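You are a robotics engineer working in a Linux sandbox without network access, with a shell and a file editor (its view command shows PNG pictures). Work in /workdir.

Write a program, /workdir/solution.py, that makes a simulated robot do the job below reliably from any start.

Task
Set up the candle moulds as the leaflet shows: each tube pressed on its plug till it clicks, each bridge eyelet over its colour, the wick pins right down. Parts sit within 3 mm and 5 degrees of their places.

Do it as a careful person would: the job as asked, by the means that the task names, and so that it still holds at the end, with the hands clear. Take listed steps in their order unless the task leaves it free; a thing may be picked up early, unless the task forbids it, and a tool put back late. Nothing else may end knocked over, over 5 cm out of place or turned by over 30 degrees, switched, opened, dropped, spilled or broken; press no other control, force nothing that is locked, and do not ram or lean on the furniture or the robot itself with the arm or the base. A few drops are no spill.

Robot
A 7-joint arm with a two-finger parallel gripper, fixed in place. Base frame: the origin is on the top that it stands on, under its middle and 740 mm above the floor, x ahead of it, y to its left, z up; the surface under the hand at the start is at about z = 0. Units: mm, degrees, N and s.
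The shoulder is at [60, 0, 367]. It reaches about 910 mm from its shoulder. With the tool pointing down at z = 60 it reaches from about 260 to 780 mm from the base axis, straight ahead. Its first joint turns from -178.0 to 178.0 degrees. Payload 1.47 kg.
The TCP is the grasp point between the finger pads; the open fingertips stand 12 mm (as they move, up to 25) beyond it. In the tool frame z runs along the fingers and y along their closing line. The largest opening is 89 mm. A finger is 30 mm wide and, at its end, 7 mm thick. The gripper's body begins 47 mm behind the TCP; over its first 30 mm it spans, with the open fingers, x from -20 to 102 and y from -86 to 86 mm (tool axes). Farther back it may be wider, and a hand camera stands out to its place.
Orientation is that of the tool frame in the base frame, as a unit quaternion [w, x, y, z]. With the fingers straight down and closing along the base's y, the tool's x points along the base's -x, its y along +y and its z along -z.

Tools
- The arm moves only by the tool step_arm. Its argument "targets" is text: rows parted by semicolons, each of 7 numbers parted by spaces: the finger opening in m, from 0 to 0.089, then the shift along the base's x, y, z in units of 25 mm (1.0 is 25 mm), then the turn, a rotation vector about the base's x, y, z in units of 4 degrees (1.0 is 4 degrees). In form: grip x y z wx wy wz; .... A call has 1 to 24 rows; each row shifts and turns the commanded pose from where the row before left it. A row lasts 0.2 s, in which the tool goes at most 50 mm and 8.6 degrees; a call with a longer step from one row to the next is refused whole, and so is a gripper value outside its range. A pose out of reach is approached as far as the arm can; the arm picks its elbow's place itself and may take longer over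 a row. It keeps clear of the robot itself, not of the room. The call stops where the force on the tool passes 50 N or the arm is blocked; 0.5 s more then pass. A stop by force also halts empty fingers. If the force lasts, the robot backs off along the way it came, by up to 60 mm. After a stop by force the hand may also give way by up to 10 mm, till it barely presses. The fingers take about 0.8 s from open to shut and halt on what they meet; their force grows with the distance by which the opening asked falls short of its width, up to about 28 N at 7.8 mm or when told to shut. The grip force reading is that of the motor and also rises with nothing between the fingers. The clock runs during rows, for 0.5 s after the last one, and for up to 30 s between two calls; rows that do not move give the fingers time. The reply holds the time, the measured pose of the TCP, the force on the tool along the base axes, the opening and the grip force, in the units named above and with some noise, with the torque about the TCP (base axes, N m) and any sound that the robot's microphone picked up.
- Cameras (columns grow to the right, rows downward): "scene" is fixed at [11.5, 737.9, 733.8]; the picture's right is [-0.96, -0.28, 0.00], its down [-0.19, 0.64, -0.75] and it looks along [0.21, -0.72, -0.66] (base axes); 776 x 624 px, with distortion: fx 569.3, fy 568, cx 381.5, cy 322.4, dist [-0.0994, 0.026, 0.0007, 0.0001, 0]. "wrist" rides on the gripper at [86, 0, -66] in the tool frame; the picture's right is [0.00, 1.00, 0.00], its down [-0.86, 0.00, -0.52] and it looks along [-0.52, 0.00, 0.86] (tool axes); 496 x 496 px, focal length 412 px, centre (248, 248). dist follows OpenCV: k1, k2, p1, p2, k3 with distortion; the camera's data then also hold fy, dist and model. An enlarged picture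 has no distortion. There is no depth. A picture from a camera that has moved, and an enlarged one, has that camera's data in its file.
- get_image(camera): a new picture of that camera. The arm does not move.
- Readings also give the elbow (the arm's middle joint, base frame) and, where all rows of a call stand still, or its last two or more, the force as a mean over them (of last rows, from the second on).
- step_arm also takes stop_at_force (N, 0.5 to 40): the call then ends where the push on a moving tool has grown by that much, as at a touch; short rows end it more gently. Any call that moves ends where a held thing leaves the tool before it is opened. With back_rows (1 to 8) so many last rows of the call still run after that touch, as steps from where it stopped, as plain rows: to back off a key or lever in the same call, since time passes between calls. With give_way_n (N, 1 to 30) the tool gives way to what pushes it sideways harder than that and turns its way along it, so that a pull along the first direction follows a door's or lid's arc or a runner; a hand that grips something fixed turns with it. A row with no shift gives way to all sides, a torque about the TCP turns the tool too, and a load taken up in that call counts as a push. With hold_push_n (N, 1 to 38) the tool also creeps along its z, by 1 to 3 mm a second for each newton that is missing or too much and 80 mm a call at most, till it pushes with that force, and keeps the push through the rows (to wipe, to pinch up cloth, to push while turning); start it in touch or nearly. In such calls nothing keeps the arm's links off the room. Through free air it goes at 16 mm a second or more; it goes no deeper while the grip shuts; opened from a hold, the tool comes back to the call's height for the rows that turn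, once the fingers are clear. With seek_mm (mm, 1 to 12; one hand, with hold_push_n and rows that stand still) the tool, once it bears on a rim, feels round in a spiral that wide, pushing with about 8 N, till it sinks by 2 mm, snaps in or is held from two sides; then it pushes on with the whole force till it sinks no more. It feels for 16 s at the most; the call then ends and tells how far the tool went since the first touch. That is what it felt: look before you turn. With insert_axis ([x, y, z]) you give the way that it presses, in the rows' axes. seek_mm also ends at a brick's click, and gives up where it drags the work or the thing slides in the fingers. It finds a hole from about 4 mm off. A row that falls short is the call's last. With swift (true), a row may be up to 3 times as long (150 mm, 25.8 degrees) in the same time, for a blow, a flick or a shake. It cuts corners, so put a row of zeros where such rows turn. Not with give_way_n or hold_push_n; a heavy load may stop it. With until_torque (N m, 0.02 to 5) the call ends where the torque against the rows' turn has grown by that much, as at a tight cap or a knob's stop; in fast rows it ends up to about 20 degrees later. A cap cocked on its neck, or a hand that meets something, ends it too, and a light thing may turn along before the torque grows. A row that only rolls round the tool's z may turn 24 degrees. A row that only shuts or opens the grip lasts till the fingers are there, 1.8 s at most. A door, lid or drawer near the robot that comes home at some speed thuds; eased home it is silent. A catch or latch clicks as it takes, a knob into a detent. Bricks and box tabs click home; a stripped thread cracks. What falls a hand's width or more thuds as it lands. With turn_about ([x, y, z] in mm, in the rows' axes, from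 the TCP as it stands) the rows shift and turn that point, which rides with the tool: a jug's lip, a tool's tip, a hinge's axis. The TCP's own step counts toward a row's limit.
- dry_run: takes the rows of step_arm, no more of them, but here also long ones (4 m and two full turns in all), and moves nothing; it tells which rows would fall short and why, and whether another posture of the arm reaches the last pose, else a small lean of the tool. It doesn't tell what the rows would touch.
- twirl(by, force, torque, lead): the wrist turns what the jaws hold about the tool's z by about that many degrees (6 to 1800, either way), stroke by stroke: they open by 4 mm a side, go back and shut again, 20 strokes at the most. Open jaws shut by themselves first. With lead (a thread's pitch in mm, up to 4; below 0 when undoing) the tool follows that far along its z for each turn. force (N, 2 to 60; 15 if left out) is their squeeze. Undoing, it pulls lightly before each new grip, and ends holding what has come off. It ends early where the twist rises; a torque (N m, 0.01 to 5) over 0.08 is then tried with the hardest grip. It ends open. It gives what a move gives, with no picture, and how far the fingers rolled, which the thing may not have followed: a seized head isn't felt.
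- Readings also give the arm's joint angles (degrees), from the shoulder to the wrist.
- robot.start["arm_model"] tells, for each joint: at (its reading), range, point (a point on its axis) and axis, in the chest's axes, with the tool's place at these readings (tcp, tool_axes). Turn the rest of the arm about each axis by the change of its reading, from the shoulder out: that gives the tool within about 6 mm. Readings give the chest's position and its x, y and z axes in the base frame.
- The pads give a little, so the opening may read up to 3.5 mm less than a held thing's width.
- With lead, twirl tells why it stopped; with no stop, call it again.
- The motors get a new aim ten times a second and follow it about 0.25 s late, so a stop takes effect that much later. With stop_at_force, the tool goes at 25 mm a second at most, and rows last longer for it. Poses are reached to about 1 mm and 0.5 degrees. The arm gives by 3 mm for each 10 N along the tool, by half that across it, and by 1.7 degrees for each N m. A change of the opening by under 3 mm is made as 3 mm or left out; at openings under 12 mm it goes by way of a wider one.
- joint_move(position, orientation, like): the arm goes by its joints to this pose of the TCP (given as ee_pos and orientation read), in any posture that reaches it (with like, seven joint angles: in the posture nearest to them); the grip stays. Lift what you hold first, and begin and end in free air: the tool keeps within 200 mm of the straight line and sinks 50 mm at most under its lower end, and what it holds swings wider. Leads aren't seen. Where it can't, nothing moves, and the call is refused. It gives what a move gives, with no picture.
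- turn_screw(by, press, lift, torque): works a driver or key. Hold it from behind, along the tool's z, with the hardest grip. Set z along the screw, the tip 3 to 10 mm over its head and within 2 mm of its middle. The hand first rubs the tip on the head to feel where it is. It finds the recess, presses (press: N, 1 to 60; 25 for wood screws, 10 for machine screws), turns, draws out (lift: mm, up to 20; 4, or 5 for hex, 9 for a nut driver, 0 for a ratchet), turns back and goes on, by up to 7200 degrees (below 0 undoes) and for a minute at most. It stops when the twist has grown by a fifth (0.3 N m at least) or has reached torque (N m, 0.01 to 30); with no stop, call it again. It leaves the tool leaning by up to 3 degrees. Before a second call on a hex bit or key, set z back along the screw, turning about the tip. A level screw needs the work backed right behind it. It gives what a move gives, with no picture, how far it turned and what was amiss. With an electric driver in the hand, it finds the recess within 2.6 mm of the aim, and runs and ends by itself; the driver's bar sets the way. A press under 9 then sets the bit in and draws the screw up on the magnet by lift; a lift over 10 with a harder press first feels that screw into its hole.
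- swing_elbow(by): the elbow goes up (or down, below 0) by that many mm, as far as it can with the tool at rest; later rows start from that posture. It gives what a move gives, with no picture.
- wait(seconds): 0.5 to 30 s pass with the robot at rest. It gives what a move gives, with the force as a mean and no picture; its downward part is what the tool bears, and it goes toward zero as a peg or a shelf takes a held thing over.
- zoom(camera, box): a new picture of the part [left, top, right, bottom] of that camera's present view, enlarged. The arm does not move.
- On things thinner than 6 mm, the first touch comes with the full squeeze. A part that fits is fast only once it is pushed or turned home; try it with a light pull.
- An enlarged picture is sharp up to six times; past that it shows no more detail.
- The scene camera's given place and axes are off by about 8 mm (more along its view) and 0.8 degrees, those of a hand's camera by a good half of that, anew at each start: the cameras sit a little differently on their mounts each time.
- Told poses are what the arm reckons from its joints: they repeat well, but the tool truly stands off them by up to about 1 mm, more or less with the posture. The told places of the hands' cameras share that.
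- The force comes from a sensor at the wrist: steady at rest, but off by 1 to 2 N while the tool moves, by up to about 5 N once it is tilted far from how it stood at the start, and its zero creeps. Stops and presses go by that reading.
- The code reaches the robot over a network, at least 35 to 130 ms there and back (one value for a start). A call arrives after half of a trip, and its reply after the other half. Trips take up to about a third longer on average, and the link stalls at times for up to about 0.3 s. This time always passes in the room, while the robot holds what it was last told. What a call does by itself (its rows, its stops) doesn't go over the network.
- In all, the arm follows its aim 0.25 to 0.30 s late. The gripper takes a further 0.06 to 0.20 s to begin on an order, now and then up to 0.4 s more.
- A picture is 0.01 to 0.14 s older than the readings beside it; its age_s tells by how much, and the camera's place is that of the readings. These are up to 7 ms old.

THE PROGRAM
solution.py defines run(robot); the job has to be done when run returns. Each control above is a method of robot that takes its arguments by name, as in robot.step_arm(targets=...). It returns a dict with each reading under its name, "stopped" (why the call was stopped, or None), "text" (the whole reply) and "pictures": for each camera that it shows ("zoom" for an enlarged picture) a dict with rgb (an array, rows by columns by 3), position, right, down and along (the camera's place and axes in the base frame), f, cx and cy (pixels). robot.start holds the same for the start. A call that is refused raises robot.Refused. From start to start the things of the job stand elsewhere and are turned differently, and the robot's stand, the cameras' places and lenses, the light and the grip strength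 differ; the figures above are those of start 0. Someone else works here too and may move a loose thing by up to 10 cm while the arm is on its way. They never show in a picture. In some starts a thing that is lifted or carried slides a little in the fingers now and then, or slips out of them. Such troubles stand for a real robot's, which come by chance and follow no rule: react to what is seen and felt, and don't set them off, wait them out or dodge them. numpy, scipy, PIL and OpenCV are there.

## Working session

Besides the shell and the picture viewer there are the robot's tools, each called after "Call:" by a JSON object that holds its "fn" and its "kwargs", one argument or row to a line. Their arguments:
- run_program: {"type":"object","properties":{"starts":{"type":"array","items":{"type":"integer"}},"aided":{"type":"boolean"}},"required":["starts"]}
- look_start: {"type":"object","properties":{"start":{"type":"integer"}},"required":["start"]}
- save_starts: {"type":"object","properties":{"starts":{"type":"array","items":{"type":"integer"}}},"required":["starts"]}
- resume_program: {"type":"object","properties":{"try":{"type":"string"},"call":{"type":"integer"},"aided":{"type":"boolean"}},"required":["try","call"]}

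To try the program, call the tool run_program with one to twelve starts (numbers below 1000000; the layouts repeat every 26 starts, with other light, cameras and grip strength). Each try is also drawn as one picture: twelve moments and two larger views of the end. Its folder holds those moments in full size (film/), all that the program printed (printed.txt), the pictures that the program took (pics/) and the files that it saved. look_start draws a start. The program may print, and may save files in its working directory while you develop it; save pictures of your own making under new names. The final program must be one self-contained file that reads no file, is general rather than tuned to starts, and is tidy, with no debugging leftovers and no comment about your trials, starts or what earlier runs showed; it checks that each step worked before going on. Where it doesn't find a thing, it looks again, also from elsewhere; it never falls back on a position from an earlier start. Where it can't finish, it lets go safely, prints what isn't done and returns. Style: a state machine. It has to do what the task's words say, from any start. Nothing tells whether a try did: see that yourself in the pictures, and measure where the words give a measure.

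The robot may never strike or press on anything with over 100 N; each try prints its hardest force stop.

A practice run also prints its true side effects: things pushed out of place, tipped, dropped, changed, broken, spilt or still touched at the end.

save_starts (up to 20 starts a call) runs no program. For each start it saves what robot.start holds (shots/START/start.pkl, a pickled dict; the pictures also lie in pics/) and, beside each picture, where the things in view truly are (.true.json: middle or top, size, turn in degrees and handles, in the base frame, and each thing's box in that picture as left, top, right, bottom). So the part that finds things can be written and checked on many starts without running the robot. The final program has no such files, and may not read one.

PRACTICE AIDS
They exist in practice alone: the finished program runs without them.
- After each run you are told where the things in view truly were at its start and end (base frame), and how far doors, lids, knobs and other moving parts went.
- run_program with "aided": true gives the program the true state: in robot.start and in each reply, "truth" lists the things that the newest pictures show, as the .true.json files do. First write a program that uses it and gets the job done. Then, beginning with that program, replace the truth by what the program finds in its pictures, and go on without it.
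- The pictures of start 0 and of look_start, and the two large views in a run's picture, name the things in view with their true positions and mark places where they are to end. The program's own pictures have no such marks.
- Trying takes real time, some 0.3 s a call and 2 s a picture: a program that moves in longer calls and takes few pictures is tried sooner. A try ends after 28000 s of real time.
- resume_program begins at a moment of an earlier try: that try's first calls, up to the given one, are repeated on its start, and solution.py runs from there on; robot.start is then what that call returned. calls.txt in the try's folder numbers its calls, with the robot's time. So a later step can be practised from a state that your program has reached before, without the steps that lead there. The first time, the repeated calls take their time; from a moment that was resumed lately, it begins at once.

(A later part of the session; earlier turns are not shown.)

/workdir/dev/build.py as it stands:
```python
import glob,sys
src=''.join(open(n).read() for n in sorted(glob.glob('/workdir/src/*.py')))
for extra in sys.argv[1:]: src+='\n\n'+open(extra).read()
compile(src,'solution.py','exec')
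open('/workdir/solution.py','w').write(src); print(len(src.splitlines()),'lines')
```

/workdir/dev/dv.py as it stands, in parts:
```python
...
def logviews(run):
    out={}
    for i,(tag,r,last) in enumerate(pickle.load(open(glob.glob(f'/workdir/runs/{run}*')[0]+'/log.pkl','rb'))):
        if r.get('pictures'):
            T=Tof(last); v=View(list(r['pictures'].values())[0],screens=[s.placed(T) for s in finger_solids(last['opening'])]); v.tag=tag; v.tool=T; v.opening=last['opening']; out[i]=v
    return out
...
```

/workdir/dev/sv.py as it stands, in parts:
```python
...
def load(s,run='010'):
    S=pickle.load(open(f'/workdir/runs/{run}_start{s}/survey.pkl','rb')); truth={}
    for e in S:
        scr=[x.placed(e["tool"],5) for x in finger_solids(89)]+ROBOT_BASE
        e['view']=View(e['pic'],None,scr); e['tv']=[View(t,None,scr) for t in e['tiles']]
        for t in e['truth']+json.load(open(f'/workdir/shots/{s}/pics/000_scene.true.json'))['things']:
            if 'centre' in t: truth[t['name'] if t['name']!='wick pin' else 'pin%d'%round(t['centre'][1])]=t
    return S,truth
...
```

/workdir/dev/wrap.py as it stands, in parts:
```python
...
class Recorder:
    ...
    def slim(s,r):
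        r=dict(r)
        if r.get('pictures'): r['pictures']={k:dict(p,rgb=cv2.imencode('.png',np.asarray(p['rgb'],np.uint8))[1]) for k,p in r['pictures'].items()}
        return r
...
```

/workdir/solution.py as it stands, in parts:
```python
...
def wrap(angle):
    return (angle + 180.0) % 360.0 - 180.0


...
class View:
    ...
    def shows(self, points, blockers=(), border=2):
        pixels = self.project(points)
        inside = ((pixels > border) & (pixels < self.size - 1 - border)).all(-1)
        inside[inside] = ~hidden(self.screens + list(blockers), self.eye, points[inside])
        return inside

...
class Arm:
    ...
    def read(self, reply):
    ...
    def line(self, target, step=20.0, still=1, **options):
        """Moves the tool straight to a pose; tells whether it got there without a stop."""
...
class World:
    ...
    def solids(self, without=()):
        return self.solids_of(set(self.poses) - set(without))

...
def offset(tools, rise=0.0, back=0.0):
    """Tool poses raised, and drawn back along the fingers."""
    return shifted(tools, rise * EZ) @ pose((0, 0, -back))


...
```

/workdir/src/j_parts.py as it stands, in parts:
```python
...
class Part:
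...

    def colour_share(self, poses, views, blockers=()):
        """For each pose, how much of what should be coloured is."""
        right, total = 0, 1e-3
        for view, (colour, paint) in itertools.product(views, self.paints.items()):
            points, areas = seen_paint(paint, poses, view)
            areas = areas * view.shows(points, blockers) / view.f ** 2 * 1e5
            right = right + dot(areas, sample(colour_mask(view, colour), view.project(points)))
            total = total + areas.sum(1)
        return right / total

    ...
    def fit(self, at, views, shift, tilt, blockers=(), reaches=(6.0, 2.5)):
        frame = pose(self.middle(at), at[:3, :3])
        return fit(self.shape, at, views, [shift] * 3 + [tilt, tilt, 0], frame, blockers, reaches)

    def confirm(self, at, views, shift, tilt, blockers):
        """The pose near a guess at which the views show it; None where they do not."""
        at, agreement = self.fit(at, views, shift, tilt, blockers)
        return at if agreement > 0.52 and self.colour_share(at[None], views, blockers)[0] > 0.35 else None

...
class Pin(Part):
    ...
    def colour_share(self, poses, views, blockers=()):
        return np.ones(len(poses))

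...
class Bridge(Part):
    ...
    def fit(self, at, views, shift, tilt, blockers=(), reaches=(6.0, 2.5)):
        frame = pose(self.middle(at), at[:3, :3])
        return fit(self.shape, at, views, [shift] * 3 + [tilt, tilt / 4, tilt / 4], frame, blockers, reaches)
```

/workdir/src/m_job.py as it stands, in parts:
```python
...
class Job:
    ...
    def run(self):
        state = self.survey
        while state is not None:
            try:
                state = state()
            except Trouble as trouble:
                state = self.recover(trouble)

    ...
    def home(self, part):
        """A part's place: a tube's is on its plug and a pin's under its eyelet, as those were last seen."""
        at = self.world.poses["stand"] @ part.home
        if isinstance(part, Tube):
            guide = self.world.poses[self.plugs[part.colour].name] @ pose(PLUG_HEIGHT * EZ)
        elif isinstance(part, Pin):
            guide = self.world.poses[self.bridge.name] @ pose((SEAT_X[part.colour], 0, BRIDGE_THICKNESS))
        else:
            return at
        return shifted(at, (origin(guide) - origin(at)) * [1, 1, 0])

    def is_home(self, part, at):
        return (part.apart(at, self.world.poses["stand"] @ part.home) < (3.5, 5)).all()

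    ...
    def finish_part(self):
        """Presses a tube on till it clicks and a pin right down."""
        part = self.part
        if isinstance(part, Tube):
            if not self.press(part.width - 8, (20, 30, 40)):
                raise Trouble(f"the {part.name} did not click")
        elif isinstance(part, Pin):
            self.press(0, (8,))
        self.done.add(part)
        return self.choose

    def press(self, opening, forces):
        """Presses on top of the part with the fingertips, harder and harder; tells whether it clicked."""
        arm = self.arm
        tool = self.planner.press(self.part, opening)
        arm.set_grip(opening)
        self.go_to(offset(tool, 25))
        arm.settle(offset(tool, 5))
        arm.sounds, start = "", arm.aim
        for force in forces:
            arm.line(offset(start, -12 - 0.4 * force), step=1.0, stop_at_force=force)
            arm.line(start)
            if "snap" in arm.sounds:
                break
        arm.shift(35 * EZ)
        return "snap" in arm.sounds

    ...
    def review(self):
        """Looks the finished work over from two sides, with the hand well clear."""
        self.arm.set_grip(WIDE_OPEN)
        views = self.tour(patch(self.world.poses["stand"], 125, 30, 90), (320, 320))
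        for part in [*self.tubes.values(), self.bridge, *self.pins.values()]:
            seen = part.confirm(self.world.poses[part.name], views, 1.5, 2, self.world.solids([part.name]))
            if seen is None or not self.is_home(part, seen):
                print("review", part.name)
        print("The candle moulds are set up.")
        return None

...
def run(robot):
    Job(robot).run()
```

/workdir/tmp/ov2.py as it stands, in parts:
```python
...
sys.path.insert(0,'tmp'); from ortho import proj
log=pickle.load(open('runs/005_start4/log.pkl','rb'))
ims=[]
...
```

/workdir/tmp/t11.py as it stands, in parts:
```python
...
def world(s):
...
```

```bash
cd /workdir && cat runs/014_start0/trace.txt; ls -la runs/014_start0
```

```text
1 19s survey 
17 49s calibrate  mount [5.6, -1.9, -9.3] [ 0.14 -0.31  0.02] stand [283.0, 79.5] -72.6
50 94s take_stock  missing []
91 122s reach teal plug [0.98 d[-0.5, -0.2, -0.1] r0.1]
100 135s take teal plug open=49.1 lean=0
108 145s carry teal plug [0.86 d[0.2, 0.2, 0.2] r0.4]
116 157s put teal plug h=0.7 calls=9
125 160s let_go teal plug [0.98 d[0.0, -0.6, 0.7] r0.2]
128 160s finish_part teal plug
128 172s reach yellow plu [1.00 d[-0.2, 0.1, 0.2] r0.4]
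137 190s take yellow plu open=42.9 lean=0
148 201s carry yellow plu [0.91 d[0.3, -0.7, -0.1] r0.3]
156 211s put yellow plu h=0.6 calls=7
163 215s let_go yellow plu [0.97 d[0.0, 0.9, 0.9] r0.2]
166 215s finish_part yellow plu
166 224s reach red plug [0.99 d[0.4, -0.1, -0.2] r0.4]
173 235s take red plug open=34.8 lean=20
179 242s carry red plug [0.97 d[-0.1, -0.2, -0.3] r0.2]
184 254s put red plug h=0.4 calls=9
193 257s let_go red plug [1.00 d[0.2, 0.8, 0.9] r0.2]
196 257s finish_part red plug
196 267s reach yellow tub [0.99 d[0.1, -0.4, 0.1] r0.1]
202 280s take yellow tub open=39.5 lean=0
210 288s carry yellow tub [0.99 d[0.2, 0.3, 0.1] r0.1]
217 301s put yellow tub h=1.9 calls=9
226 304s let_go yellow tub [0.99 d[0.8, 0.2, 1.8] r0.0]
229 328s finish_part yellow tub
  !240 heard snap F=[-0.3, 0.2, -0.2]
243 338s reach teal tube [0.95 d[1.4, -3.4, 0.5] r0.1]
250 345s reach teal tube [0.95 d[0.2, -0.0, 0.1] r0.0]
256 360s take teal tube open=47.3 lean=45
265 368s carry teal tube [0.85 d[-0.3, -0.1, -0.6] r0.4]
271 381s put teal tube h=1.4 calls=9
280 384s let_go teal tube [0.97 d[-0.4, 0.6, 1.8] r0.1]
283 406s finish_part teal tube
  !295 heard snap F=[-0.8, 0.8, 1.7]
298 419s reach red tube [0.98 d[0.1, -3.3, 0.6] r0.2]
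307 422s reach red tube [0.99 d[-0.0, -0.3, 0.4] r0.0]
310 439s take red tube open=31.2 lean=15
321 451s carry red tube [0.99 d[-0.6, 0.1, 0.5] r0.4]
330 460s put red tube h=2.2 calls=6
336 464s let_go red tube [0.99 d[-0.3, 0.2, 1.8] r0.3]
339 497s finish_part red tube
  !355 heard snap F=[-0.7, -0.3, 2.4]
358 511s reach bridge [0.98 d[-0.2, -0.7, 1.0] r1.6]
373 530s take bridge open=20.0 lean=15
384 540s carry bridge [0.98 d[-0.1, -0.1, -0.2] r0.8]
396 554s put bridge h=1.1 calls=9
405 558s let_go bridge [0.96 d[0.2, -0.3, 1.2] r0.2]
412 558s finish_part bridge
412 571s reach pin for th [1.00 d[-0.1, 0.0, 0.3] r0.1]
421 590s take pin for th open=14.8 lean=1
432 601s carry pin for th [1.00 d[0.7, -0.1, -0.4] r0.7]
441 611s put pin for th h=-0.7 calls=4
445 615s let_go pin for th [0.86 d[0.7, -0.2, -0.2] r0.1]
448 635s finish_part pin for th
462 644s reach pin for th [0.98 d[0.1, 0.0, 0.4] r0.2]
468 655s take pin for th open=14.8 lean=1
473 660s carry pin for th [0.96 d[0.2, 0.1, -0.5] r0.3]
478 674s put pin for th h=-0.8 calls=7
485 678s let_go pin for th [0.99 d[0.8, -0.4, -0.2] r0.1]
488 695s finish_part pin for th
499 705s reach pin for th [0.95 d[0.0, -0.5, 0.8] r0.3]
507 723s take pin for th open=14.8 lean=15
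518 734s carry pin for th [0.97 d[0.8, -0.4, -0.6] r0.9]
527 752s put pin for th h=0.4 calls=10
537 756s let_go pin for th [1.00 d[0.9, 0.5, 0.2] r0.1]
540 771s finish_part pin for th
551 782s review pin for th [0.84 d[0.5, -1.0, -1.1] r0.8] [0.80 d[0.1, -1.7, -1.0] r0.3] [0.88 d[0.8, -0.6, -1.1] r0.3] [0.89 d[0.3, 0.9, -0.9] r1.3] [0.89 d[0.0, -0.2, -0.6] r0.6] [0.94 d[0.6, 0.4, -0.0] r0.5] [0.90 d[0.8, 0.8, -0.1] r0.6]
end 782s real 1056s calls 567
total 1592
drwxr-xr-x  4 agent agent    4096 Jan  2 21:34 .
drwxr-xr-x 34 agent agent    4096 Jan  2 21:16 ..
-rw-r--r--  1 agent agent   11326 Jan  1  1970 calls.txt
drwxr-xr-x  2 agent agent    4096 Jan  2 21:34 film
-rw-r--r--  1 agent agent 1488614 Jan  1  1970 film.png
drwxr-xr-x  2 agent agent   12288 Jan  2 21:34 pics
-rw-r--r--  1 agent agent      61 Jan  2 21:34 printed.txt
-rw-r--r--  1 agent agent   91253 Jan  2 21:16 solution.py
-rw-r--r--  1 agent agent    3391 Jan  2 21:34 trace.txt
```

View /workdir/runs/014_start0/film.png

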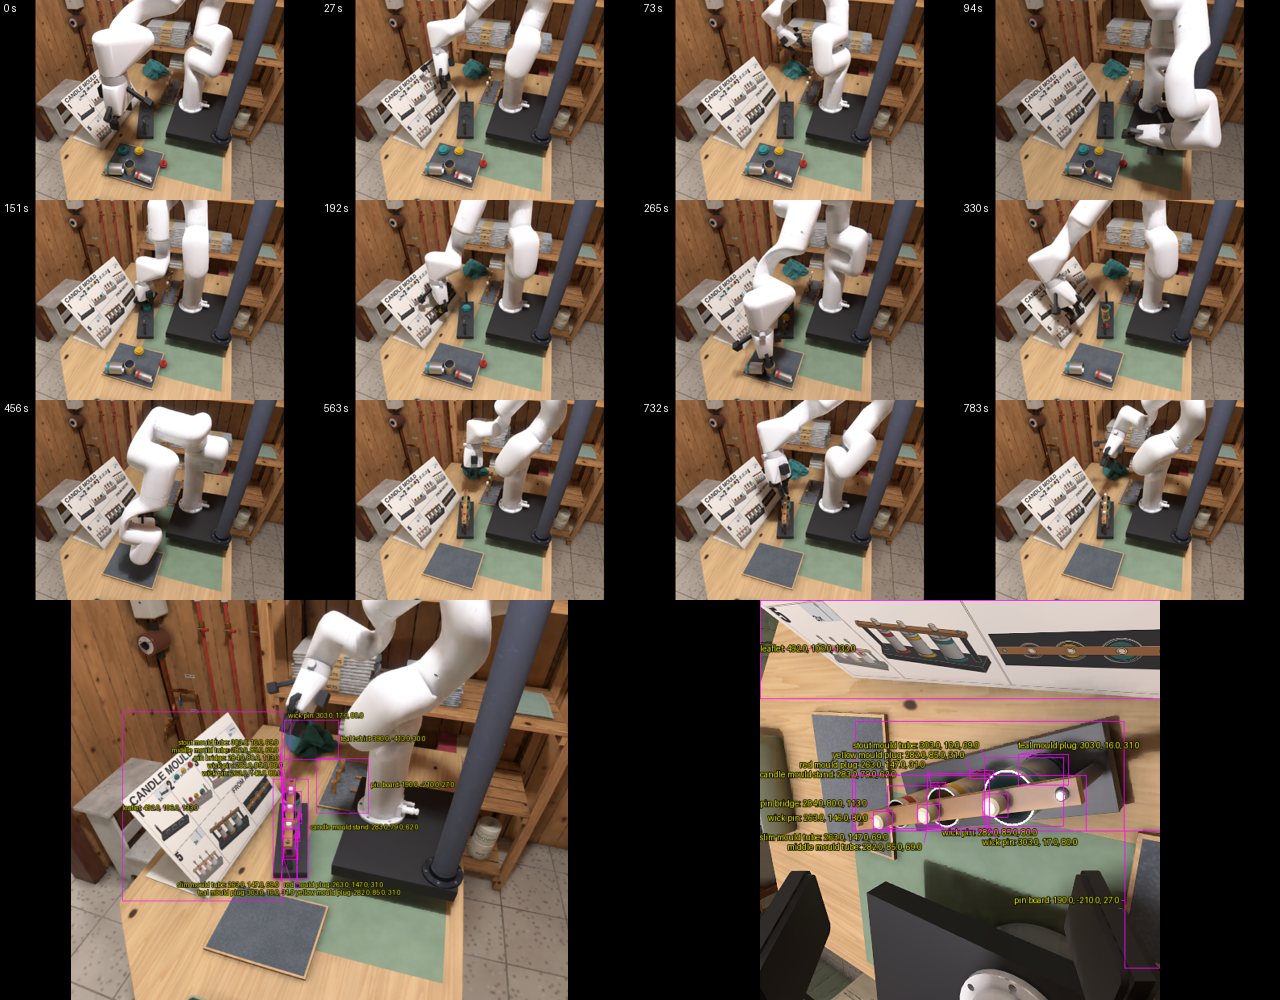

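```bash
cd /workdir
python - <<'E'
s=open('dev/wrap.py').read()
s=s.replace("rgb=cv2.imencode('.png',np.asarray(p['rgb'],np.uint8))[1])","rgb=int(np.asarray(p['rgb'])[::7,::7,:3].sum()))")
open('dev/wrap.py','w').write(s)
E
cat > dev/rp.py <<'E'
"""replay(run, upto=None, src=None) re-runs a try offline with the solution.py stored in its folder (or the current src)"""
import pickle,glob,os,sys,cv2,numpy as np
np.set_printoptions(precision=2,suppress=True,linewidth=170)
class End(BaseException): pass
def folder(run): return sorted(glob.glob(f'/workdir/runs/{run}'))[-1] if '_' in run else glob.glob(f'/workdir/runs/{run}_*')[0]
def getlog(run): return pickle.load(open(folder(run)+'/log.pkl','rb'))
class Replay:
    replay=1
    class Refused(Exception): pass
    def __init__(s,run,upto):
        s.dir=folder(run); s.log=getlog(run); s.i=0; s.upto=upto; s.files={}
        files=[f for f in sorted(glob.glob(s.dir+'/pics/*.png'),key=lambda f:int(os.path.basename(f).split('_')[0])) if not os.path.basename(f).startswith('000')]
        k=0
        for i,(n,kw,r) in enumerate(s.log):
            if i and r.get('pictures'): s.files[i]=files[k] if k<len(files) else None; k+=1
        s.start=s.log[0][2]; s.start=dict(s.start,pictures={})
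    def reply(s,i):
        r=dict(s.log[i][2])
        if r.get('pictures'): r['pictures']={k:dict(p,rgb=cv2.imread(s.files[i])[:,:,::-1]) for k,p in r['pictures'].items()}
        return r
    def __getattr__(s,name):
        def f(**kw):
            s.i+=1
            if s.i>=min(len(s.log),s.upto or 1e9): raise End()
            if s.log[s.i][0]!=name: print('DIVERGED',s.i,name,s.log[s.i][0]); raise End()
            if 'refused' in s.log[s.i][2]: raise s.Refused(s.log[s.i][2]['refused'])
            return s.reply(s.i)
        return f
def replay(run,upto=None,current=False):
    G={}; src=open('/workdir/solution.py' if current else folder(run)+'/solution.py').read(); exec(compile(src,'sol','exec'),G)
    R=Replay(run,upto); job=G['Job'](R); R.job=job
    try: job.run()
    except End: pass
    return G,job,R
def truth(log,name):
    return [(i,r['time_s'],t) for i,(n,k,r) in enumerate(log) for t in r.get('truth',[]) if t['name']==name]
E
python - <<'E'
s=open('/workdir/src/j_parts.py').read()
s=s.replace("        right, total = 0, 1e-3\n","        right, total = np.full(len(poses), 4.0), 8.0\n")
s=s.replace('''        """For each pose, how much of what should be coloured is."""''','''        """For each pose, how much of what should be coloured is; a half where none of it shows."""''')
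s=s.replace('''    def colour_share(self, poses, views, blockers=()):
        return np.ones(len(poses))

''','')
open('/workdir/src/j_parts.py','w').write(s)
s=open('/workdir/src/m_job.py').read()
s=s.replace('''        elif isinstance(part, Pin):
            self.press(0, (8,))
''','''        elif isinstance(part, Pin) and self.world.poses[part.name][2, 3] > part.home[2, 3] + 1:
            self.press(0, (8,))
''')
s=s.replace('''            seen = part.confirm(self.world.poses[part.name], views, 1.5, 2, self.world.solids([part.name]))
            if seen is None or not self.is_home(part, seen):''','''            seen, agreement = part.fit(self.world.poses[part.name], views, 1.5, 2, self.world.solids([part.name]))
            if agreement < 0.5 or not self.is_home(part, seen):''')
s=s.replace('''        arm.sounds, start = "", arm.aim
        for force in forces:
            arm.line(offset(start, -12 - 0.4 * force), step=1.0, stop_at_force=force)
''','''        arm.sounds, start = "", arm.aim
        for force in forces:
            arm.line(offset(start, -12 - 0.4 * force), step=1.5, stop_at_force=force)
''').replace("(20, 30, 40)","(24, 39)")
open('/workdir/src/m_job.py','w').write(s)
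E
python dev/build.py dev/wrap.py; ls runs/014_start0/pics | tail -4; tail -2 runs/014_start0/calls.txt
```

```text
1915 lines
615_zoom.json
615_zoom.png
616_zoom.json
616_zoom.png
565 782.7 s zoom
566 782.8 s zoom
```

Call:
{"fn": "run_program", "kwargs": {
  "starts": [2,3,5,7,13,14,16,25],
  "aided": true
}}

```text
start 2: the program ran to its end; ended at 961 s after 997 calls; force stops 0; side effects: none; picture: runs/015_start2/film.png
truly, at the start (base frame, mm): candle mould stand middle [268.0, 87.0, 62.0], turned -109.0 degrees; red mould plug middle [145.0, 335.0, 19.0], turned -144.0 degrees; wick pin middle [225.0, -151.0, 63.0], turned -90.0 degrees; yellow mould plug middle [224.0, 313.0, 19.0], turned 74.0 degrees; wick pin middle [225.0, -211.0, 63.0], turned -90.0 degrees; teal mould plug middle [313.0, 311.0, 19.0], turned -87.0 degrees; wick pin middle [225.0, -271.0, 63.0], turned -90.0 degrees; slim mould tube middle [159.0, 393.0, 43.0], turned -87.0 degrees; middle mould tube middle [234.0, 397.0, 43.0], turned -87.0 degrees; stout mould tube middle [309.0, 401.0, 43.0], turned -87.0 degrees; leaflet middle [493.0, 142.0, 133.0], turned -90.0 degrees; tube board middle [241.0, 352.0, 4.0], turned -87.0 degrees
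truly, at the end (base frame, mm): candle mould stand middle [268.0, 87.0, 62.0], turned -109.0 degrees; red mould plug middle [291.0, 152.0, 31.0], turned -148.0 degrees; wick pin middle [225.0, -151.0, 63.0], turned -90.0 degrees; yellow mould plug middle [270.0, 93.0, 31.0], turned 70.0 degrees; wick pin middle [225.0, -211.0, 63.0], turned -90.0 degrees; teal mould plug middle [313.0, 311.0, 19.0], turned -87.0 degrees; wick pin middle [225.0, -271.0, 63.0], turned -90.0 degrees; slim mould tube middle [159.0, 393.0, 43.0], turned -87.0 degrees; middle mould tube middle [234.0, 397.0, 43.0], turned -87.0 degrees; stout mould tube middle [309.0, 401.0, 43.0], turned -87.0 degrees; tube board middle [241.0, 352.0, 4.0], turned -87.0 degrees; purple towel middle [211.0, 621.0, 28.0], its own corners [[150.0, 677.0, 55.0], [118.0, 568.0, 33.0], [268.0, 558.0, 38.0], [302.0, 674.0, 8.0]], 18% lying open; green linen box middle [210.0, 620.0, 35.0], turned -90.0 degrees; leaflet middle [493.0, 142.0, 133.0], turned -90.0 degrees
Setback: there is no free way for the arm
Setback: the yellow plug cannot be taken where it lies
Setback: the teal plug cannot be taken where it lies
Setback: the teal plug was not found
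Setback: the teal plug was not found
Setback: the teal plug cannot be taken where it lies
Setback: the teal plug was not found
Setback: the teal plug cannot be taken where it lies
Setback: the teal plug was not found
Setback: the teal plug was not found
Not done: teal plug, red tube, yellow tube, teal tube, bridge, pin for the red mould, pin for the yellow mould, pin for the teal mould

start 3: the program ran to its end; ended at 511 s after 400 calls; force stops 0; side effects: cm tube0 is still touched; picture: runs/015_start3/film.png
truly, at the start (base frame, mm): candle mould stand middle [463.0, 18.0, 62.0], turned -135.0 degrees; red mould plug middle [591.0, 226.0, 19.0], turned -178.0 degrees; wick pin middle [252.0, -110.0, 63.0], turned -139.0 degrees; yellow mould plug middle [605.0, 121.0, 19.0], turned 62.0 degrees; wick pin middle [207.0, -149.0, 63.0], turned -139.0 degrees; teal mould plug middle [677.0, 89.0, 18.0], turned -32.0 degrees; wick pin middle [161.0, -188.0, 63.0], turned -139.0 degrees; pin bridge middle [162.0, -96.0, 21.0], turned -139.0 degrees; slim mould tube middle [571.0, 294.0, 24.0], turned -58.0 degrees; middle mould tube middle [661.0, 251.0, 43.0], turned -135.0 degrees; stout mould tube middle [714.0, 198.0, 43.0], turned -135.0 degrees; leaflet middle [633.0, -152.0, 133.0], turned -135.0 degrees; pin board middle [185.0, -122.0, 27.0], turned -139.0 degrees
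truly, at the end (base frame, mm): candle mould stand middle [463.0, 18.0, 62.0], turned -135.0 degrees; red mould plug middle [513.0, 67.0, 31.0], turned -149.0 degrees; wick pin middle [207.0, -149.0, 63.0], turned -139.0 degrees; wick pin middle [161.0, -188.0, 63.0], turned -139.0 degrees; pin bridge middle [162.0, -96.0, 21.0], turned -139.0 degrees; slim mould tube middle [615.0, 229.0, 236.0], turned 148.0 degrees; tube board middle [633.0, 216.0, 4.0], turned -135.0 degrees; purple towel middle [801.0, 431.0, 28.0], its own corners [[798.0, 514.0, 55.0], [697.0, 460.0, 33.0], [797.0, 346.0, 38.0], [903.0, 404.0, 8.0]], 18% lying open; green linen box middle [799.0, 431.0, 35.0], turned -135.0 degrees; leaflet middle [633.0, -152.0, 133.0], turned -135.0 degrees
Setback: the teal tube is not where it was
Setback: the red tube is not where it was
Setback: joint_move was refused: it found no way there; nothing moved
Setback: joint_move was refused: it found no way there; nothing moved
Setback: joint_move was refused: it found no way there; nothing moved
Setback: joint_move was refused: it found no way there; nothing moved
Setback: joint_move was refused: it found no way there; nothing moved
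Setback: joint_move was refused: it found no way there; nothing moved
Setback: joint_move was refused: it found no way there; nothing moved
Not done: red tube, bridge, pin for the red mould, pin for the yellow mould, pin for the teal mould

start 5: the program ran to its end; ended at 978 s after 1064 calls; force stops 0; side effects: cm tube2 on the floor; picture: runs/015_start5/film.png
truly, at the start (base frame, mm): candle mould stand middle [281.0, 0.0, 62.0], turned -74.0 degrees; wick pin middle [183.0, -246.0, 63.0], turned -83.0 degrees; yellow mould plug middle [240.0, 205.0, 19.0], turned -90.0 degrees; wick pin middle [190.0, -306.0, 63.0], turned -83.0 degrees; teal mould plug middle [315.0, 205.0, 19.0], turned -90.0 degrees; wick pin middle [198.0, -366.0, 63.0], turned -83.0 degrees; pin bridge middle [121.0, -314.0, 21.0], turned -83.0 degrees; middle mould tube middle [224.0, 289.0, 28.0], turned -172.0 degrees; stout mould tube middle [355.0, 289.0, 32.0], turned 43.0 degrees; pin board middle [156.0, -309.0, 27.0], turned -83.0 degrees; teal t-shirt middle [390.0, -513.0, 30.0], its own corners (two of the hem, then the upper outer ends) [[336.0, -529.0, 1.0], [349.0, -467.0, 1.0], [372.0, -417.0, 1.0], [435.0, -531.0, 1.0]], the middle of its top edge [378.0, -462.0, 33.0], 21% lying open
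truly, at the end (base frame, mm): candle mould stand middle [281.0, 0.0, 62.0], turned -74.0 degrees; red mould plug middle [262.0, 67.0, 31.0], turned -125.0 degrees; wick pin middle [183.0, -246.0, 63.0], turned -83.0 degrees; yellow mould plug middle [279.0, 5.0, 31.0], turned -96.0 degrees; wick pin middle [190.0, -306.0, 63.0], turned -83.0 degrees; teal mould plug middle [299.0, -64.0, 31.0], turned -89.0 degrees; wick pin middle [198.0, -366.0, 63.0], turned -83.0 degrees; pin bridge middle [121.0, -314.0, 21.0], turned -83.0 degrees; middle mould tube middle [228.0, 290.0, 28.0], turned 8.0 degrees; tube board middle [245.0, 250.0, 4.0], turned -90.0 degrees; green linen box middle [210.0, 520.0, 35.0], turned -90.0 degrees; leaflet middle [490.0, -1.0, 133.0], turned -92.0 degrees
Setback: the fingers did not get the yellow plug
Setback: the teal tube is not where it was
Setback: the teal tube was not found
Setback: the teal tube was not found
Setback: the teal tube was not found
Setback: the teal tube was not found
Setback: the teal tube was not found
Setback: the teal tube was not found
Setback: the teal tube was not found
Not done: red tube, yellow tube, teal tube, bridge, pin for the red mould, pin for the yellow mould, pin for the teal mould

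start 7: the program ran to its end; ended at 1309 s after 1400 calls; force stops 0; side effects: cm tube0 on the floor; picture: runs/015_start7/film.png
truly, at the start (base frame, mm): candle mould stand middle [306.0, 162.0, 62.0], turned -180.0 degrees; red mould plug middle [223.0, 336.0, 19.0], turned -87.0 degrees; wick pin middle [275.0, -96.0, 63.0], turned -94.0 degrees; yellow mould plug middle [298.0, 341.0, 19.0], turned -87.0 degrees; wick pin middle [271.0, -156.0, 63.0], turned -94.0 degrees; teal mould plug middle [406.0, 350.0, 19.0], turned 170.0 degrees; wick pin middle [267.0, -216.0, 63.0], turned -94.0 degrees; pin bridge middle [202.0, -151.0, 21.0], turned -94.0 degrees; slim mould tube middle [194.0, 440.0, 24.0], turned -58.0 degrees; middle mould tube middle [289.0, 401.0, 28.0], turned -67.0 degrees; stout mould tube middle [368.0, 435.0, 43.0], turned -87.0 degrees; tube board middle [301.0, 386.0, 4.0], turned -87.0 degrees; leaflet middle [553.0, 160.0, 133.0], turned -89.0 degrees
truly, at the end (base frame, mm): candle mould stand middle [306.0, 162.0, 62.0], turned -180.0 degrees; red mould plug middle [375.0, 162.0, 31.0], turned -87.0 degrees; wick pin middle [275.0, -96.0, 63.0], turned -94.0 degrees; yellow mould plug middle [312.0, 162.0, 31.0], turned -87.0 degrees; wick pin middle [271.0, -156.0, 63.0], turned -94.0 degrees; teal mould plug middle [240.0, 162.0, 31.0], turned -100.0 degrees; pin bridge middle [202.0, -151.0, 21.0], turned -94.0 degrees; middle mould tube middle [312.0, 162.0, 69.0], turned 49.0 degrees; stout mould tube middle [240.0, 162.0, 69.0], turned -101.0 degrees; teal t-shirt middle [440.0, -363.0, 30.0], its own corners (two of the hem, then the upper outer ends) [[386.0, -379.0, 1.0], [399.0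, -317.0, 1.0], [422.0, -267.0, 1.0], [485.0, -380.0, 1.0]], the middle of its top edge [428.0, -312.0, 33.0], 21% lying open; banded pack of sheets middle [404.0, -668.0, 265.0], turned -177.0 degrees; banded pack of sheets middle [406.0, -668.0, 215.0], turned 178.0 degrees; banded pack of sheets middle [406.0, -668.0, 165.0], turned 177.0 degrees; pin board middle [237.0, -153.0, 27.0], turned -94.0 degrees; banded pack of bath towels middle [226.0, -682.0, -27.0], turned 179.0 degrees
Setback: the arm stopped on its way: the held thing left the tool; the commanded pose is now the measured one
Setback: the red tube cannot be taken where it lies
Setback: there is no place to look from
Setback: there is no place to look from
Setback: there is no place to look from
Setback: the red tube cannot be taken where it lies
Setback: there is no place to look from
Setback: the red tube cannot be taken where it lies
Not done: red tube, bridge, pin for the red mould, pin for the yellow mould, pin for the teal mould

start 13: the program ran to its end; ended at 578 s after 474 calls; force stops 0; side effects: cm tube0 is still touched; picture: runs/015_start13/film.png
truly, at the start (base frame, mm): candle mould stand middle [323.0, -366.0, 62.0], turned -95.0 degrees; red mould plug middle [228.0, -207.0, 15.0], turned 24.0 degrees; wick pin middle [249.0, -601.0, 63.0], turned -84.0 degrees; yellow mould plug middle [293.0, -136.0, 19.0], turned -82.0 degrees; wick pin middle [256.0, -660.0, 63.0], turned -84.0 degrees; teal mould plug middle [362.0, -167.0, 19.0], turned -89.0 degrees; wick pin middle [263.0, -720.0, 63.0], turned -84.0 degrees; pin bridge middle [187.0, -667.0, 21.0], turned -84.0 degrees; slim mould tube middle [212.0, -119.0, 24.0], turned -44.0 degrees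; middle mould tube middle [280.0, -47.0, 43.0], turned -82.0 degrees; stout mould tube middle [350.0, -61.0, 32.0], turned -83.0 degrees; pin board middle [222.0, -663.0, 27.0], turned -84.0 degrees
truly, at the end (base frame, mm): candle mould stand middle [323.0, -366.0, 62.0], turned -95.0 degrees; red mould plug middle [329.0, -297.0, 31.0], turned 170.0 degrees; wick pin middle [249.0, -601.0, 63.0], turned -84.0 degrees; yellow mould plug middle [323.0, -361.0, 31.0], turned -87.0 degrees; wick pin middle [256.0, -660.0, 63.0], turned -84.0 degrees; teal mould plug middle [317.0, -432.0, 31.0], turned -154.0 degrees; wick pin middle [263.0, -720.0, 63.0], turned -84.0 degrees; pin bridge middle [187.0, -667.0, 21.0], turned -84.0 degrees; slim mould tube middle [363.0, -431.0, 213.0], turned 129.0 degrees; middle mould tube middle [323.0, -361.0, 69.0], turned -85.0 degrees; stout mould tube middle [317.0, -432.0, 69.0], turned 174.0 degrees; leaflet middle [553.0, -366.0, 133.0], turned -89.0 degrees; pin board middle [222.0, -663.0, 27.0], turned -84.0 degrees; tube board middle [292.0, -91.0, 4.0], turned -82.0 degrees
Setback: joint_move was refused: it found no way there; nothing moved
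Setback: joint_move was refused: it found no way there; nothing moved
Setback: joint_move was refused: it found no way there; nothing moved
Setback: joint_move was refused: it found no way there; nothing moved
Setback: the red tube cannot be taken where it lies
Setback: joint_move was refused: it found no way there; nothing moved
Setback: joint_move was refused: it found no way there; nothing moved
Setback: joint_move was refused: it found no way there; nothing moved
Setback: joint_move was refused: it found no way there; nothing moved
Setback: joint_move was refused: it found no way there; nothing moved
Setback: joint_move was refused: it found no way there; nothing moved
Setback: joint_move was refused: it found no way there; nothing moved
Not done: red tube, bridge, pin for the red mould, pin for the yellow mould, pin for the teal mould

start 14: the program ran to its end; ended at 309 s after 226 calls; force stops 0; side effects: none; picture: runs/015_start14/film.png
truly, at the start (base frame, mm): candle mould stand middle [277.0, 6.0, 62.0], turned -88.0 degrees; red mould plug middle [173.0, 149.0, 16.0], turned -120.0 degrees; wick pin middle [184.0, -251.0, 63.0], turned -81.0 degrees; yellow mould plug middle [252.0, 216.0, 19.0], turned 8.0 degrees; wick pin middle [193.0, -310.0, 63.0], turned -81.0 degrees; teal mould plug middle [359.0, 204.0, 19.0], turned 89.0 degrees; wick pin middle [203.0, -369.0, 63.0], turned -81.0 degrees; slim mould tube middle [149.0, 268.0, 24.0], turned -96.0 degrees; middle mould tube middle [253.0, 293.0, 28.0], turned -126.0 degrees; stout mould tube middle [344.0, 298.0, 32.0], turned 169.0 degrees; leaflet middle [485.0, -84.0, 133.0], turned -96.0 degrees; tube board middle [245.0, 250.0, 4.0], turned -90.0 degrees
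truly, at the end (base frame, mm): candle mould stand middle [277.0, 6.0, 62.0], turned -88.0 degrees; red mould plug middle [173.0, 149.0, 16.0], turned -120.0 degrees; yellow mould plug middle [278.0, 13.0, 31.0], turned 11.0 degrees; slim mould tube middle [148.0, 265.0, 24.0], turned -99.0 degrees; middle mould tube middle [251.0, 290.0, 28.0], turned -126.0 degrees; stout mould tube middle [340.0, 299.0, 32.0], turned 169.0 degrees; tube board middle [245.0, 250.0, 4.0], turned -90.0 degrees; leaflet middle [485.0, -84.0, 133.0], turned -96.0 degrees
Setback: the teal plug has to be taken again
Setback: joint_move was refused: it found no way there; nothing moved
Setback: joint_move was refused: it found no way there; nothing moved
Setback: joint_move was refused: it found no way there; nothing moved
Setback: the arm stopped on its way: stopped in row 8: the arm was blocked (arm near the robot's body); the commanded pose is now the measured one
Setback: joint_move was refused: it found no way there; nothing moved
Setback: joint_move was refused: it found no way there; nothing moved
Setback: joint_move was refused: it found no way there; nothing moved
Setback: joint_move was refused: it found no way there; nothing moved
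Not done: red plug, red tube, yellow tube, teal tube, bridge, pin for the red mould, pin for the yellow mould, pin for the teal mould

start 16: the program ran to its end; ended at 407 s after 294 calls; force stops 0; side effects: cm tube0 is still touched; picture: runs/015_start16/film.png
truly, at the start (base frame, mm): candle mould stand middle [279.0, -88.0, 62.0], turned -136.0 degrees; red mould plug middle [324.0, 146.0, 19.0], turned 54.0 degrees; wick pin middle [88.0, -230.0, 63.0], turned -136.0 degrees; yellow mould plug middle [402.0, 133.0, 19.0], turned -166.0 degrees; wick pin middle [45.0, -272.0, 63.0], turned -136.0 degrees; teal mould plug middle [479.0, 22.0, 19.0], turned -118.0 degrees; wick pin middle [2.0, -313.0, 63.0], turned -136.0 degrees; slim mould tube middle [385.0, 209.0, 24.0], turned -67.0 degrees; middle mould tube middle [520.0, 155.0, 28.0], turned -156.0 degrees; stout mould tube middle [589.0, -16.0, 24.0], turned 89.0 degrees; tube board middle [462.0, 130.0, 4.0], turned -135.0 degrees; leaflet middle [449.0, -235.0, 133.0], turned -138.0 degrees; purple towel middle [624.0, 325.0, 28.0], its own corners [[621.0, 408.0, 55.0], [520.0, 354.0, 33.0], [620.0, 240.0, 38.0], [726.0, 298.0, 8.0]], 18% lying open; green linen box middle [622.0, 325.0, 35.0], turned -135.0 degrees
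truly, at the end (base frame, mm): candle mould stand middle [279.0, -88.0, 62.0], turned -136.0 degrees; red mould plug middle [330.0, -40.0, 31.0], turned 52.0 degrees; wick pin middle [88.0, -230.0, 63.0], turned -136.0 degrees; yellow mould plug middle [284.0, -85.0, 31.0], turned -165.0 degrees; wick pin middle [45.0, -272.0, 63.0], turned -136.0 degrees; teal mould plug middle [232.0, -134.0, 31.0], turned 90.0 degrees; wick pin middle [2.0, -313.0, 63.0], turned -136.0 degrees; slim mould tube middle [386.0, 210.0, 177.0], turned -65.0 degrees; middle mould tube middle [284.0, -85.0, 69.0], turned 115.0 degrees; stout mould tube middle [589.0, -16.0, 24.0], turned 89.0 degrees; tube board middle [462.0, 130.0, 4.0], turned -136.0 degrees; purple towel middle [624.0, 325.0, 28.0], its own corners [[621.0, 408.0, 55.0], [520.0, 354.0, 33.0], [620.0, 240.0, 38.0], [726.0, 298.0, 8.0]], 18% lying open; green linen box middle [622.0, 325.0, 35.0], turned -135.0 degrees
Setback: joint_move was refused: it found no way there; nothing moved
Setback: joint_move was refused: it found no way there; nothing moved
Setback: joint_move was refused: it found no way there; nothing moved
Setback: joint_move was refused: it found no way there; nothing moved
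Setback: joint_move was refused: it found no way there; nothing moved
Setback: there is no free way for the arm
Setback: there is no free way for the arm
Setback: there is no free way for the arm
Setback: there is no free way for the arm
Setback: there is no free way for the arm
Setback: there is no free way for the arm
Setback: there is no free way for the arm
Setback: there is no free way for the arm
Not done: red tube, teal tube, bridge, pin for the red mould, pin for the yellow mould, pin for the teal mould

start 25: the program ran to its end; ended at 402 s after 327 calls; force stops 0; side effects: cm tube1 is still touched; picture: runs/015_start25/film.png
truly, at the start (base frame, mm): candle mould stand middle [308.0, 241.0, 62.0], turned -2.0 degrees; red mould plug middle [174.0, 432.0, 17.0], turned -162.0 degrees; wick pin middle [245.0, 5.0, 63.0], turned -83.0 degrees; yellow mould plug middle [290.0, 455.0, 19.0], turned -90.0 degrees; wick pin middle [253.0, -54.0, 63.0], turned -83.0 degrees; teal mould plug middle [386.0, 430.0, 19.0], turned 60.0 degrees; wick pin middle [261.0, -114.0, 63.0], turned -83.0 degrees; pin bridge middle [184.0, -62.0, 21.0], turned -83.0 degrees; slim mould tube middle [219.0, 508.0, 24.0], turned 9.0 degrees; middle mould tube middle [272.0, 536.0, 28.0], turned -9.0 degrees; stout mould tube middle [527.0, 486.0, 24.0], turned 149.0 degrees; leaflet middle [555.0, 240.0, 133.0], turned -90.0 degrees; pin board middle [219.0, -58.0, 27.0], turned -83.0 degrees
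truly, at the end (base frame, mm): candle mould stand middle [308.0, 241.0, 62.0], turned -2.0 degrees; red mould plug middle [238.0, 245.0, 31.0], turned 163.0 degrees; wick pin middle [245.0, 5.0, 63.0], turned -83.0 degrees; yellow mould plug middle [302.0, 242.0, 31.0], turned -93.0 degrees; wick pin middle [253.0, -54.0, 63.0], turned -83.0 degrees; teal mould plug middle [374.0, 239.0, 31.0], turned 57.0 degrees; wick pin middle [261.0, -114.0, 63.0], turned -83.0 degrees; pin bridge middle [184.0, -62.0, 21.0], turned -83.0 degrees; slim mould tube middle [222.0, 509.0, 24.0], turned 10.0 degrees; middle mould tube middle [269.0, 537.0, 179.0], turned -176.0 degrees; stout mould tube middle [527.0, 486.0, 24.0], turned 149.0 degrees; tube board middle [295.0, 500.0, 4.0], turned -90.0 degrees; purple towel middle [261.0, 771.0, 28.0], its own corners [[200.0, 827.0, 55.0], [168.0, 718.0, 33.0], [318.0, 708.0, 38.0], [352.0, 824.0, 8.0]], 18% lying open; green linen box middle [260.0, 770.0, 35.0], turned -90.0 degrees; leaflet middle [555.0, 240.0, 133.0], turned -90.0 degrees
Setback: the yellow plug is not where it was
Setback: the red plug is not where it was
Setback: the teal plug cannot be taken where it lies
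Setback: joint_move was refused: it found no way there; nothing moved
Setback: joint_move was refused: it found no way there; nothing moved
Setback: joint_move was refused: it found no way there; nothing moved
Setback: joint_move was refused: it found no way there; nothing moved
Setback: joint_move was refused: it found no way there; nothing moved
Setback: joint_move was refused: it found no way there; nothing moved
Setback: joint_move was refused: it found no way there; nothing moved
Setback: joint_move was refused: it found no way there; nothing moved
Not done: red tube, yellow tube, teal tube, bridge, pin for the red mould, pin for the yellow mould, pin for the teal mould
```

```bash
cd /workdir && ls && ls src dev runs tmp | head -120 && wc -l src/*.py
```

```text
dev
pics
runs
shots
solution.py
src
start0
tmp
dev:
ba.py
build.py
dv.py
rec.py
rp.py
sv.py
sv2.py
wrap.py
xlib.py

runs:
002_start1
004_start4
005_start4
006_start4
007_start4
009_start11
010_start0
010_start1
010_start11
010_start13
010_start14
010_start16
010_start17
010_start3
010_start5
010_start7
010_start8
010_start9
011_start25
012_start0
012_start10
012_start12
012_start13
012_start14
012_start16
012_start2
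012_start21
012_start23
012_start3
012_start5
013_start0
014_start0
015_start13
015_start14
015_start16
015_start2
015_start25
015_start3
015_start5
015_start7

src:
a_head.py
b_kin.py
c_body.py
d_solids.py
e_shapes.py
f_vision.py
g_space.py
h_arm.py
i_find.py
j_parts.py
k_world.py
l_plan.py
m_job.py

tmp:
M4.npy
a.png
a0.png
a9.png
b.png
cal0.npy
cal10.npy
cal12.npy
cal13.npy
cal14.npy
cal16.npy
cal2.npy
cal21.npy
cal23.npy
cal25.npy
cal3.npy
cal5.npy
g1.py
g2.py
g3.py
g4.py
kin0.py
lay.py
mont.py
o1
o2
ortho.py
ov.py
ov2.py
parts0.pkl
parts10.pkl
parts12.pkl
parts13.pkl
parts14.pkl
parts16.pkl
parts2.pkl
parts21.pkl
parts23.pkl
parts25.pkl
parts3.pkl
parts5.pkl
pp.py
ref.py
sph.py
survey.py
t0.png
t1.py
t10.py
t11.py
t12.png
t12.py
  133 src/a_head.py
   79 src/b_kin.py
   45 src/c_body.py
  116 src/d_solids.py
   69 src/e_shapes.py
  242 src/f_vision.py
  105 src/g_space.py
  122 src/h_arm.py
  137 src/i_find.py
  257 src/j_parts.py
   84 src/k_world.py
   99 src/l_plan.py
  374 src/m_job.py
 1862 total
```

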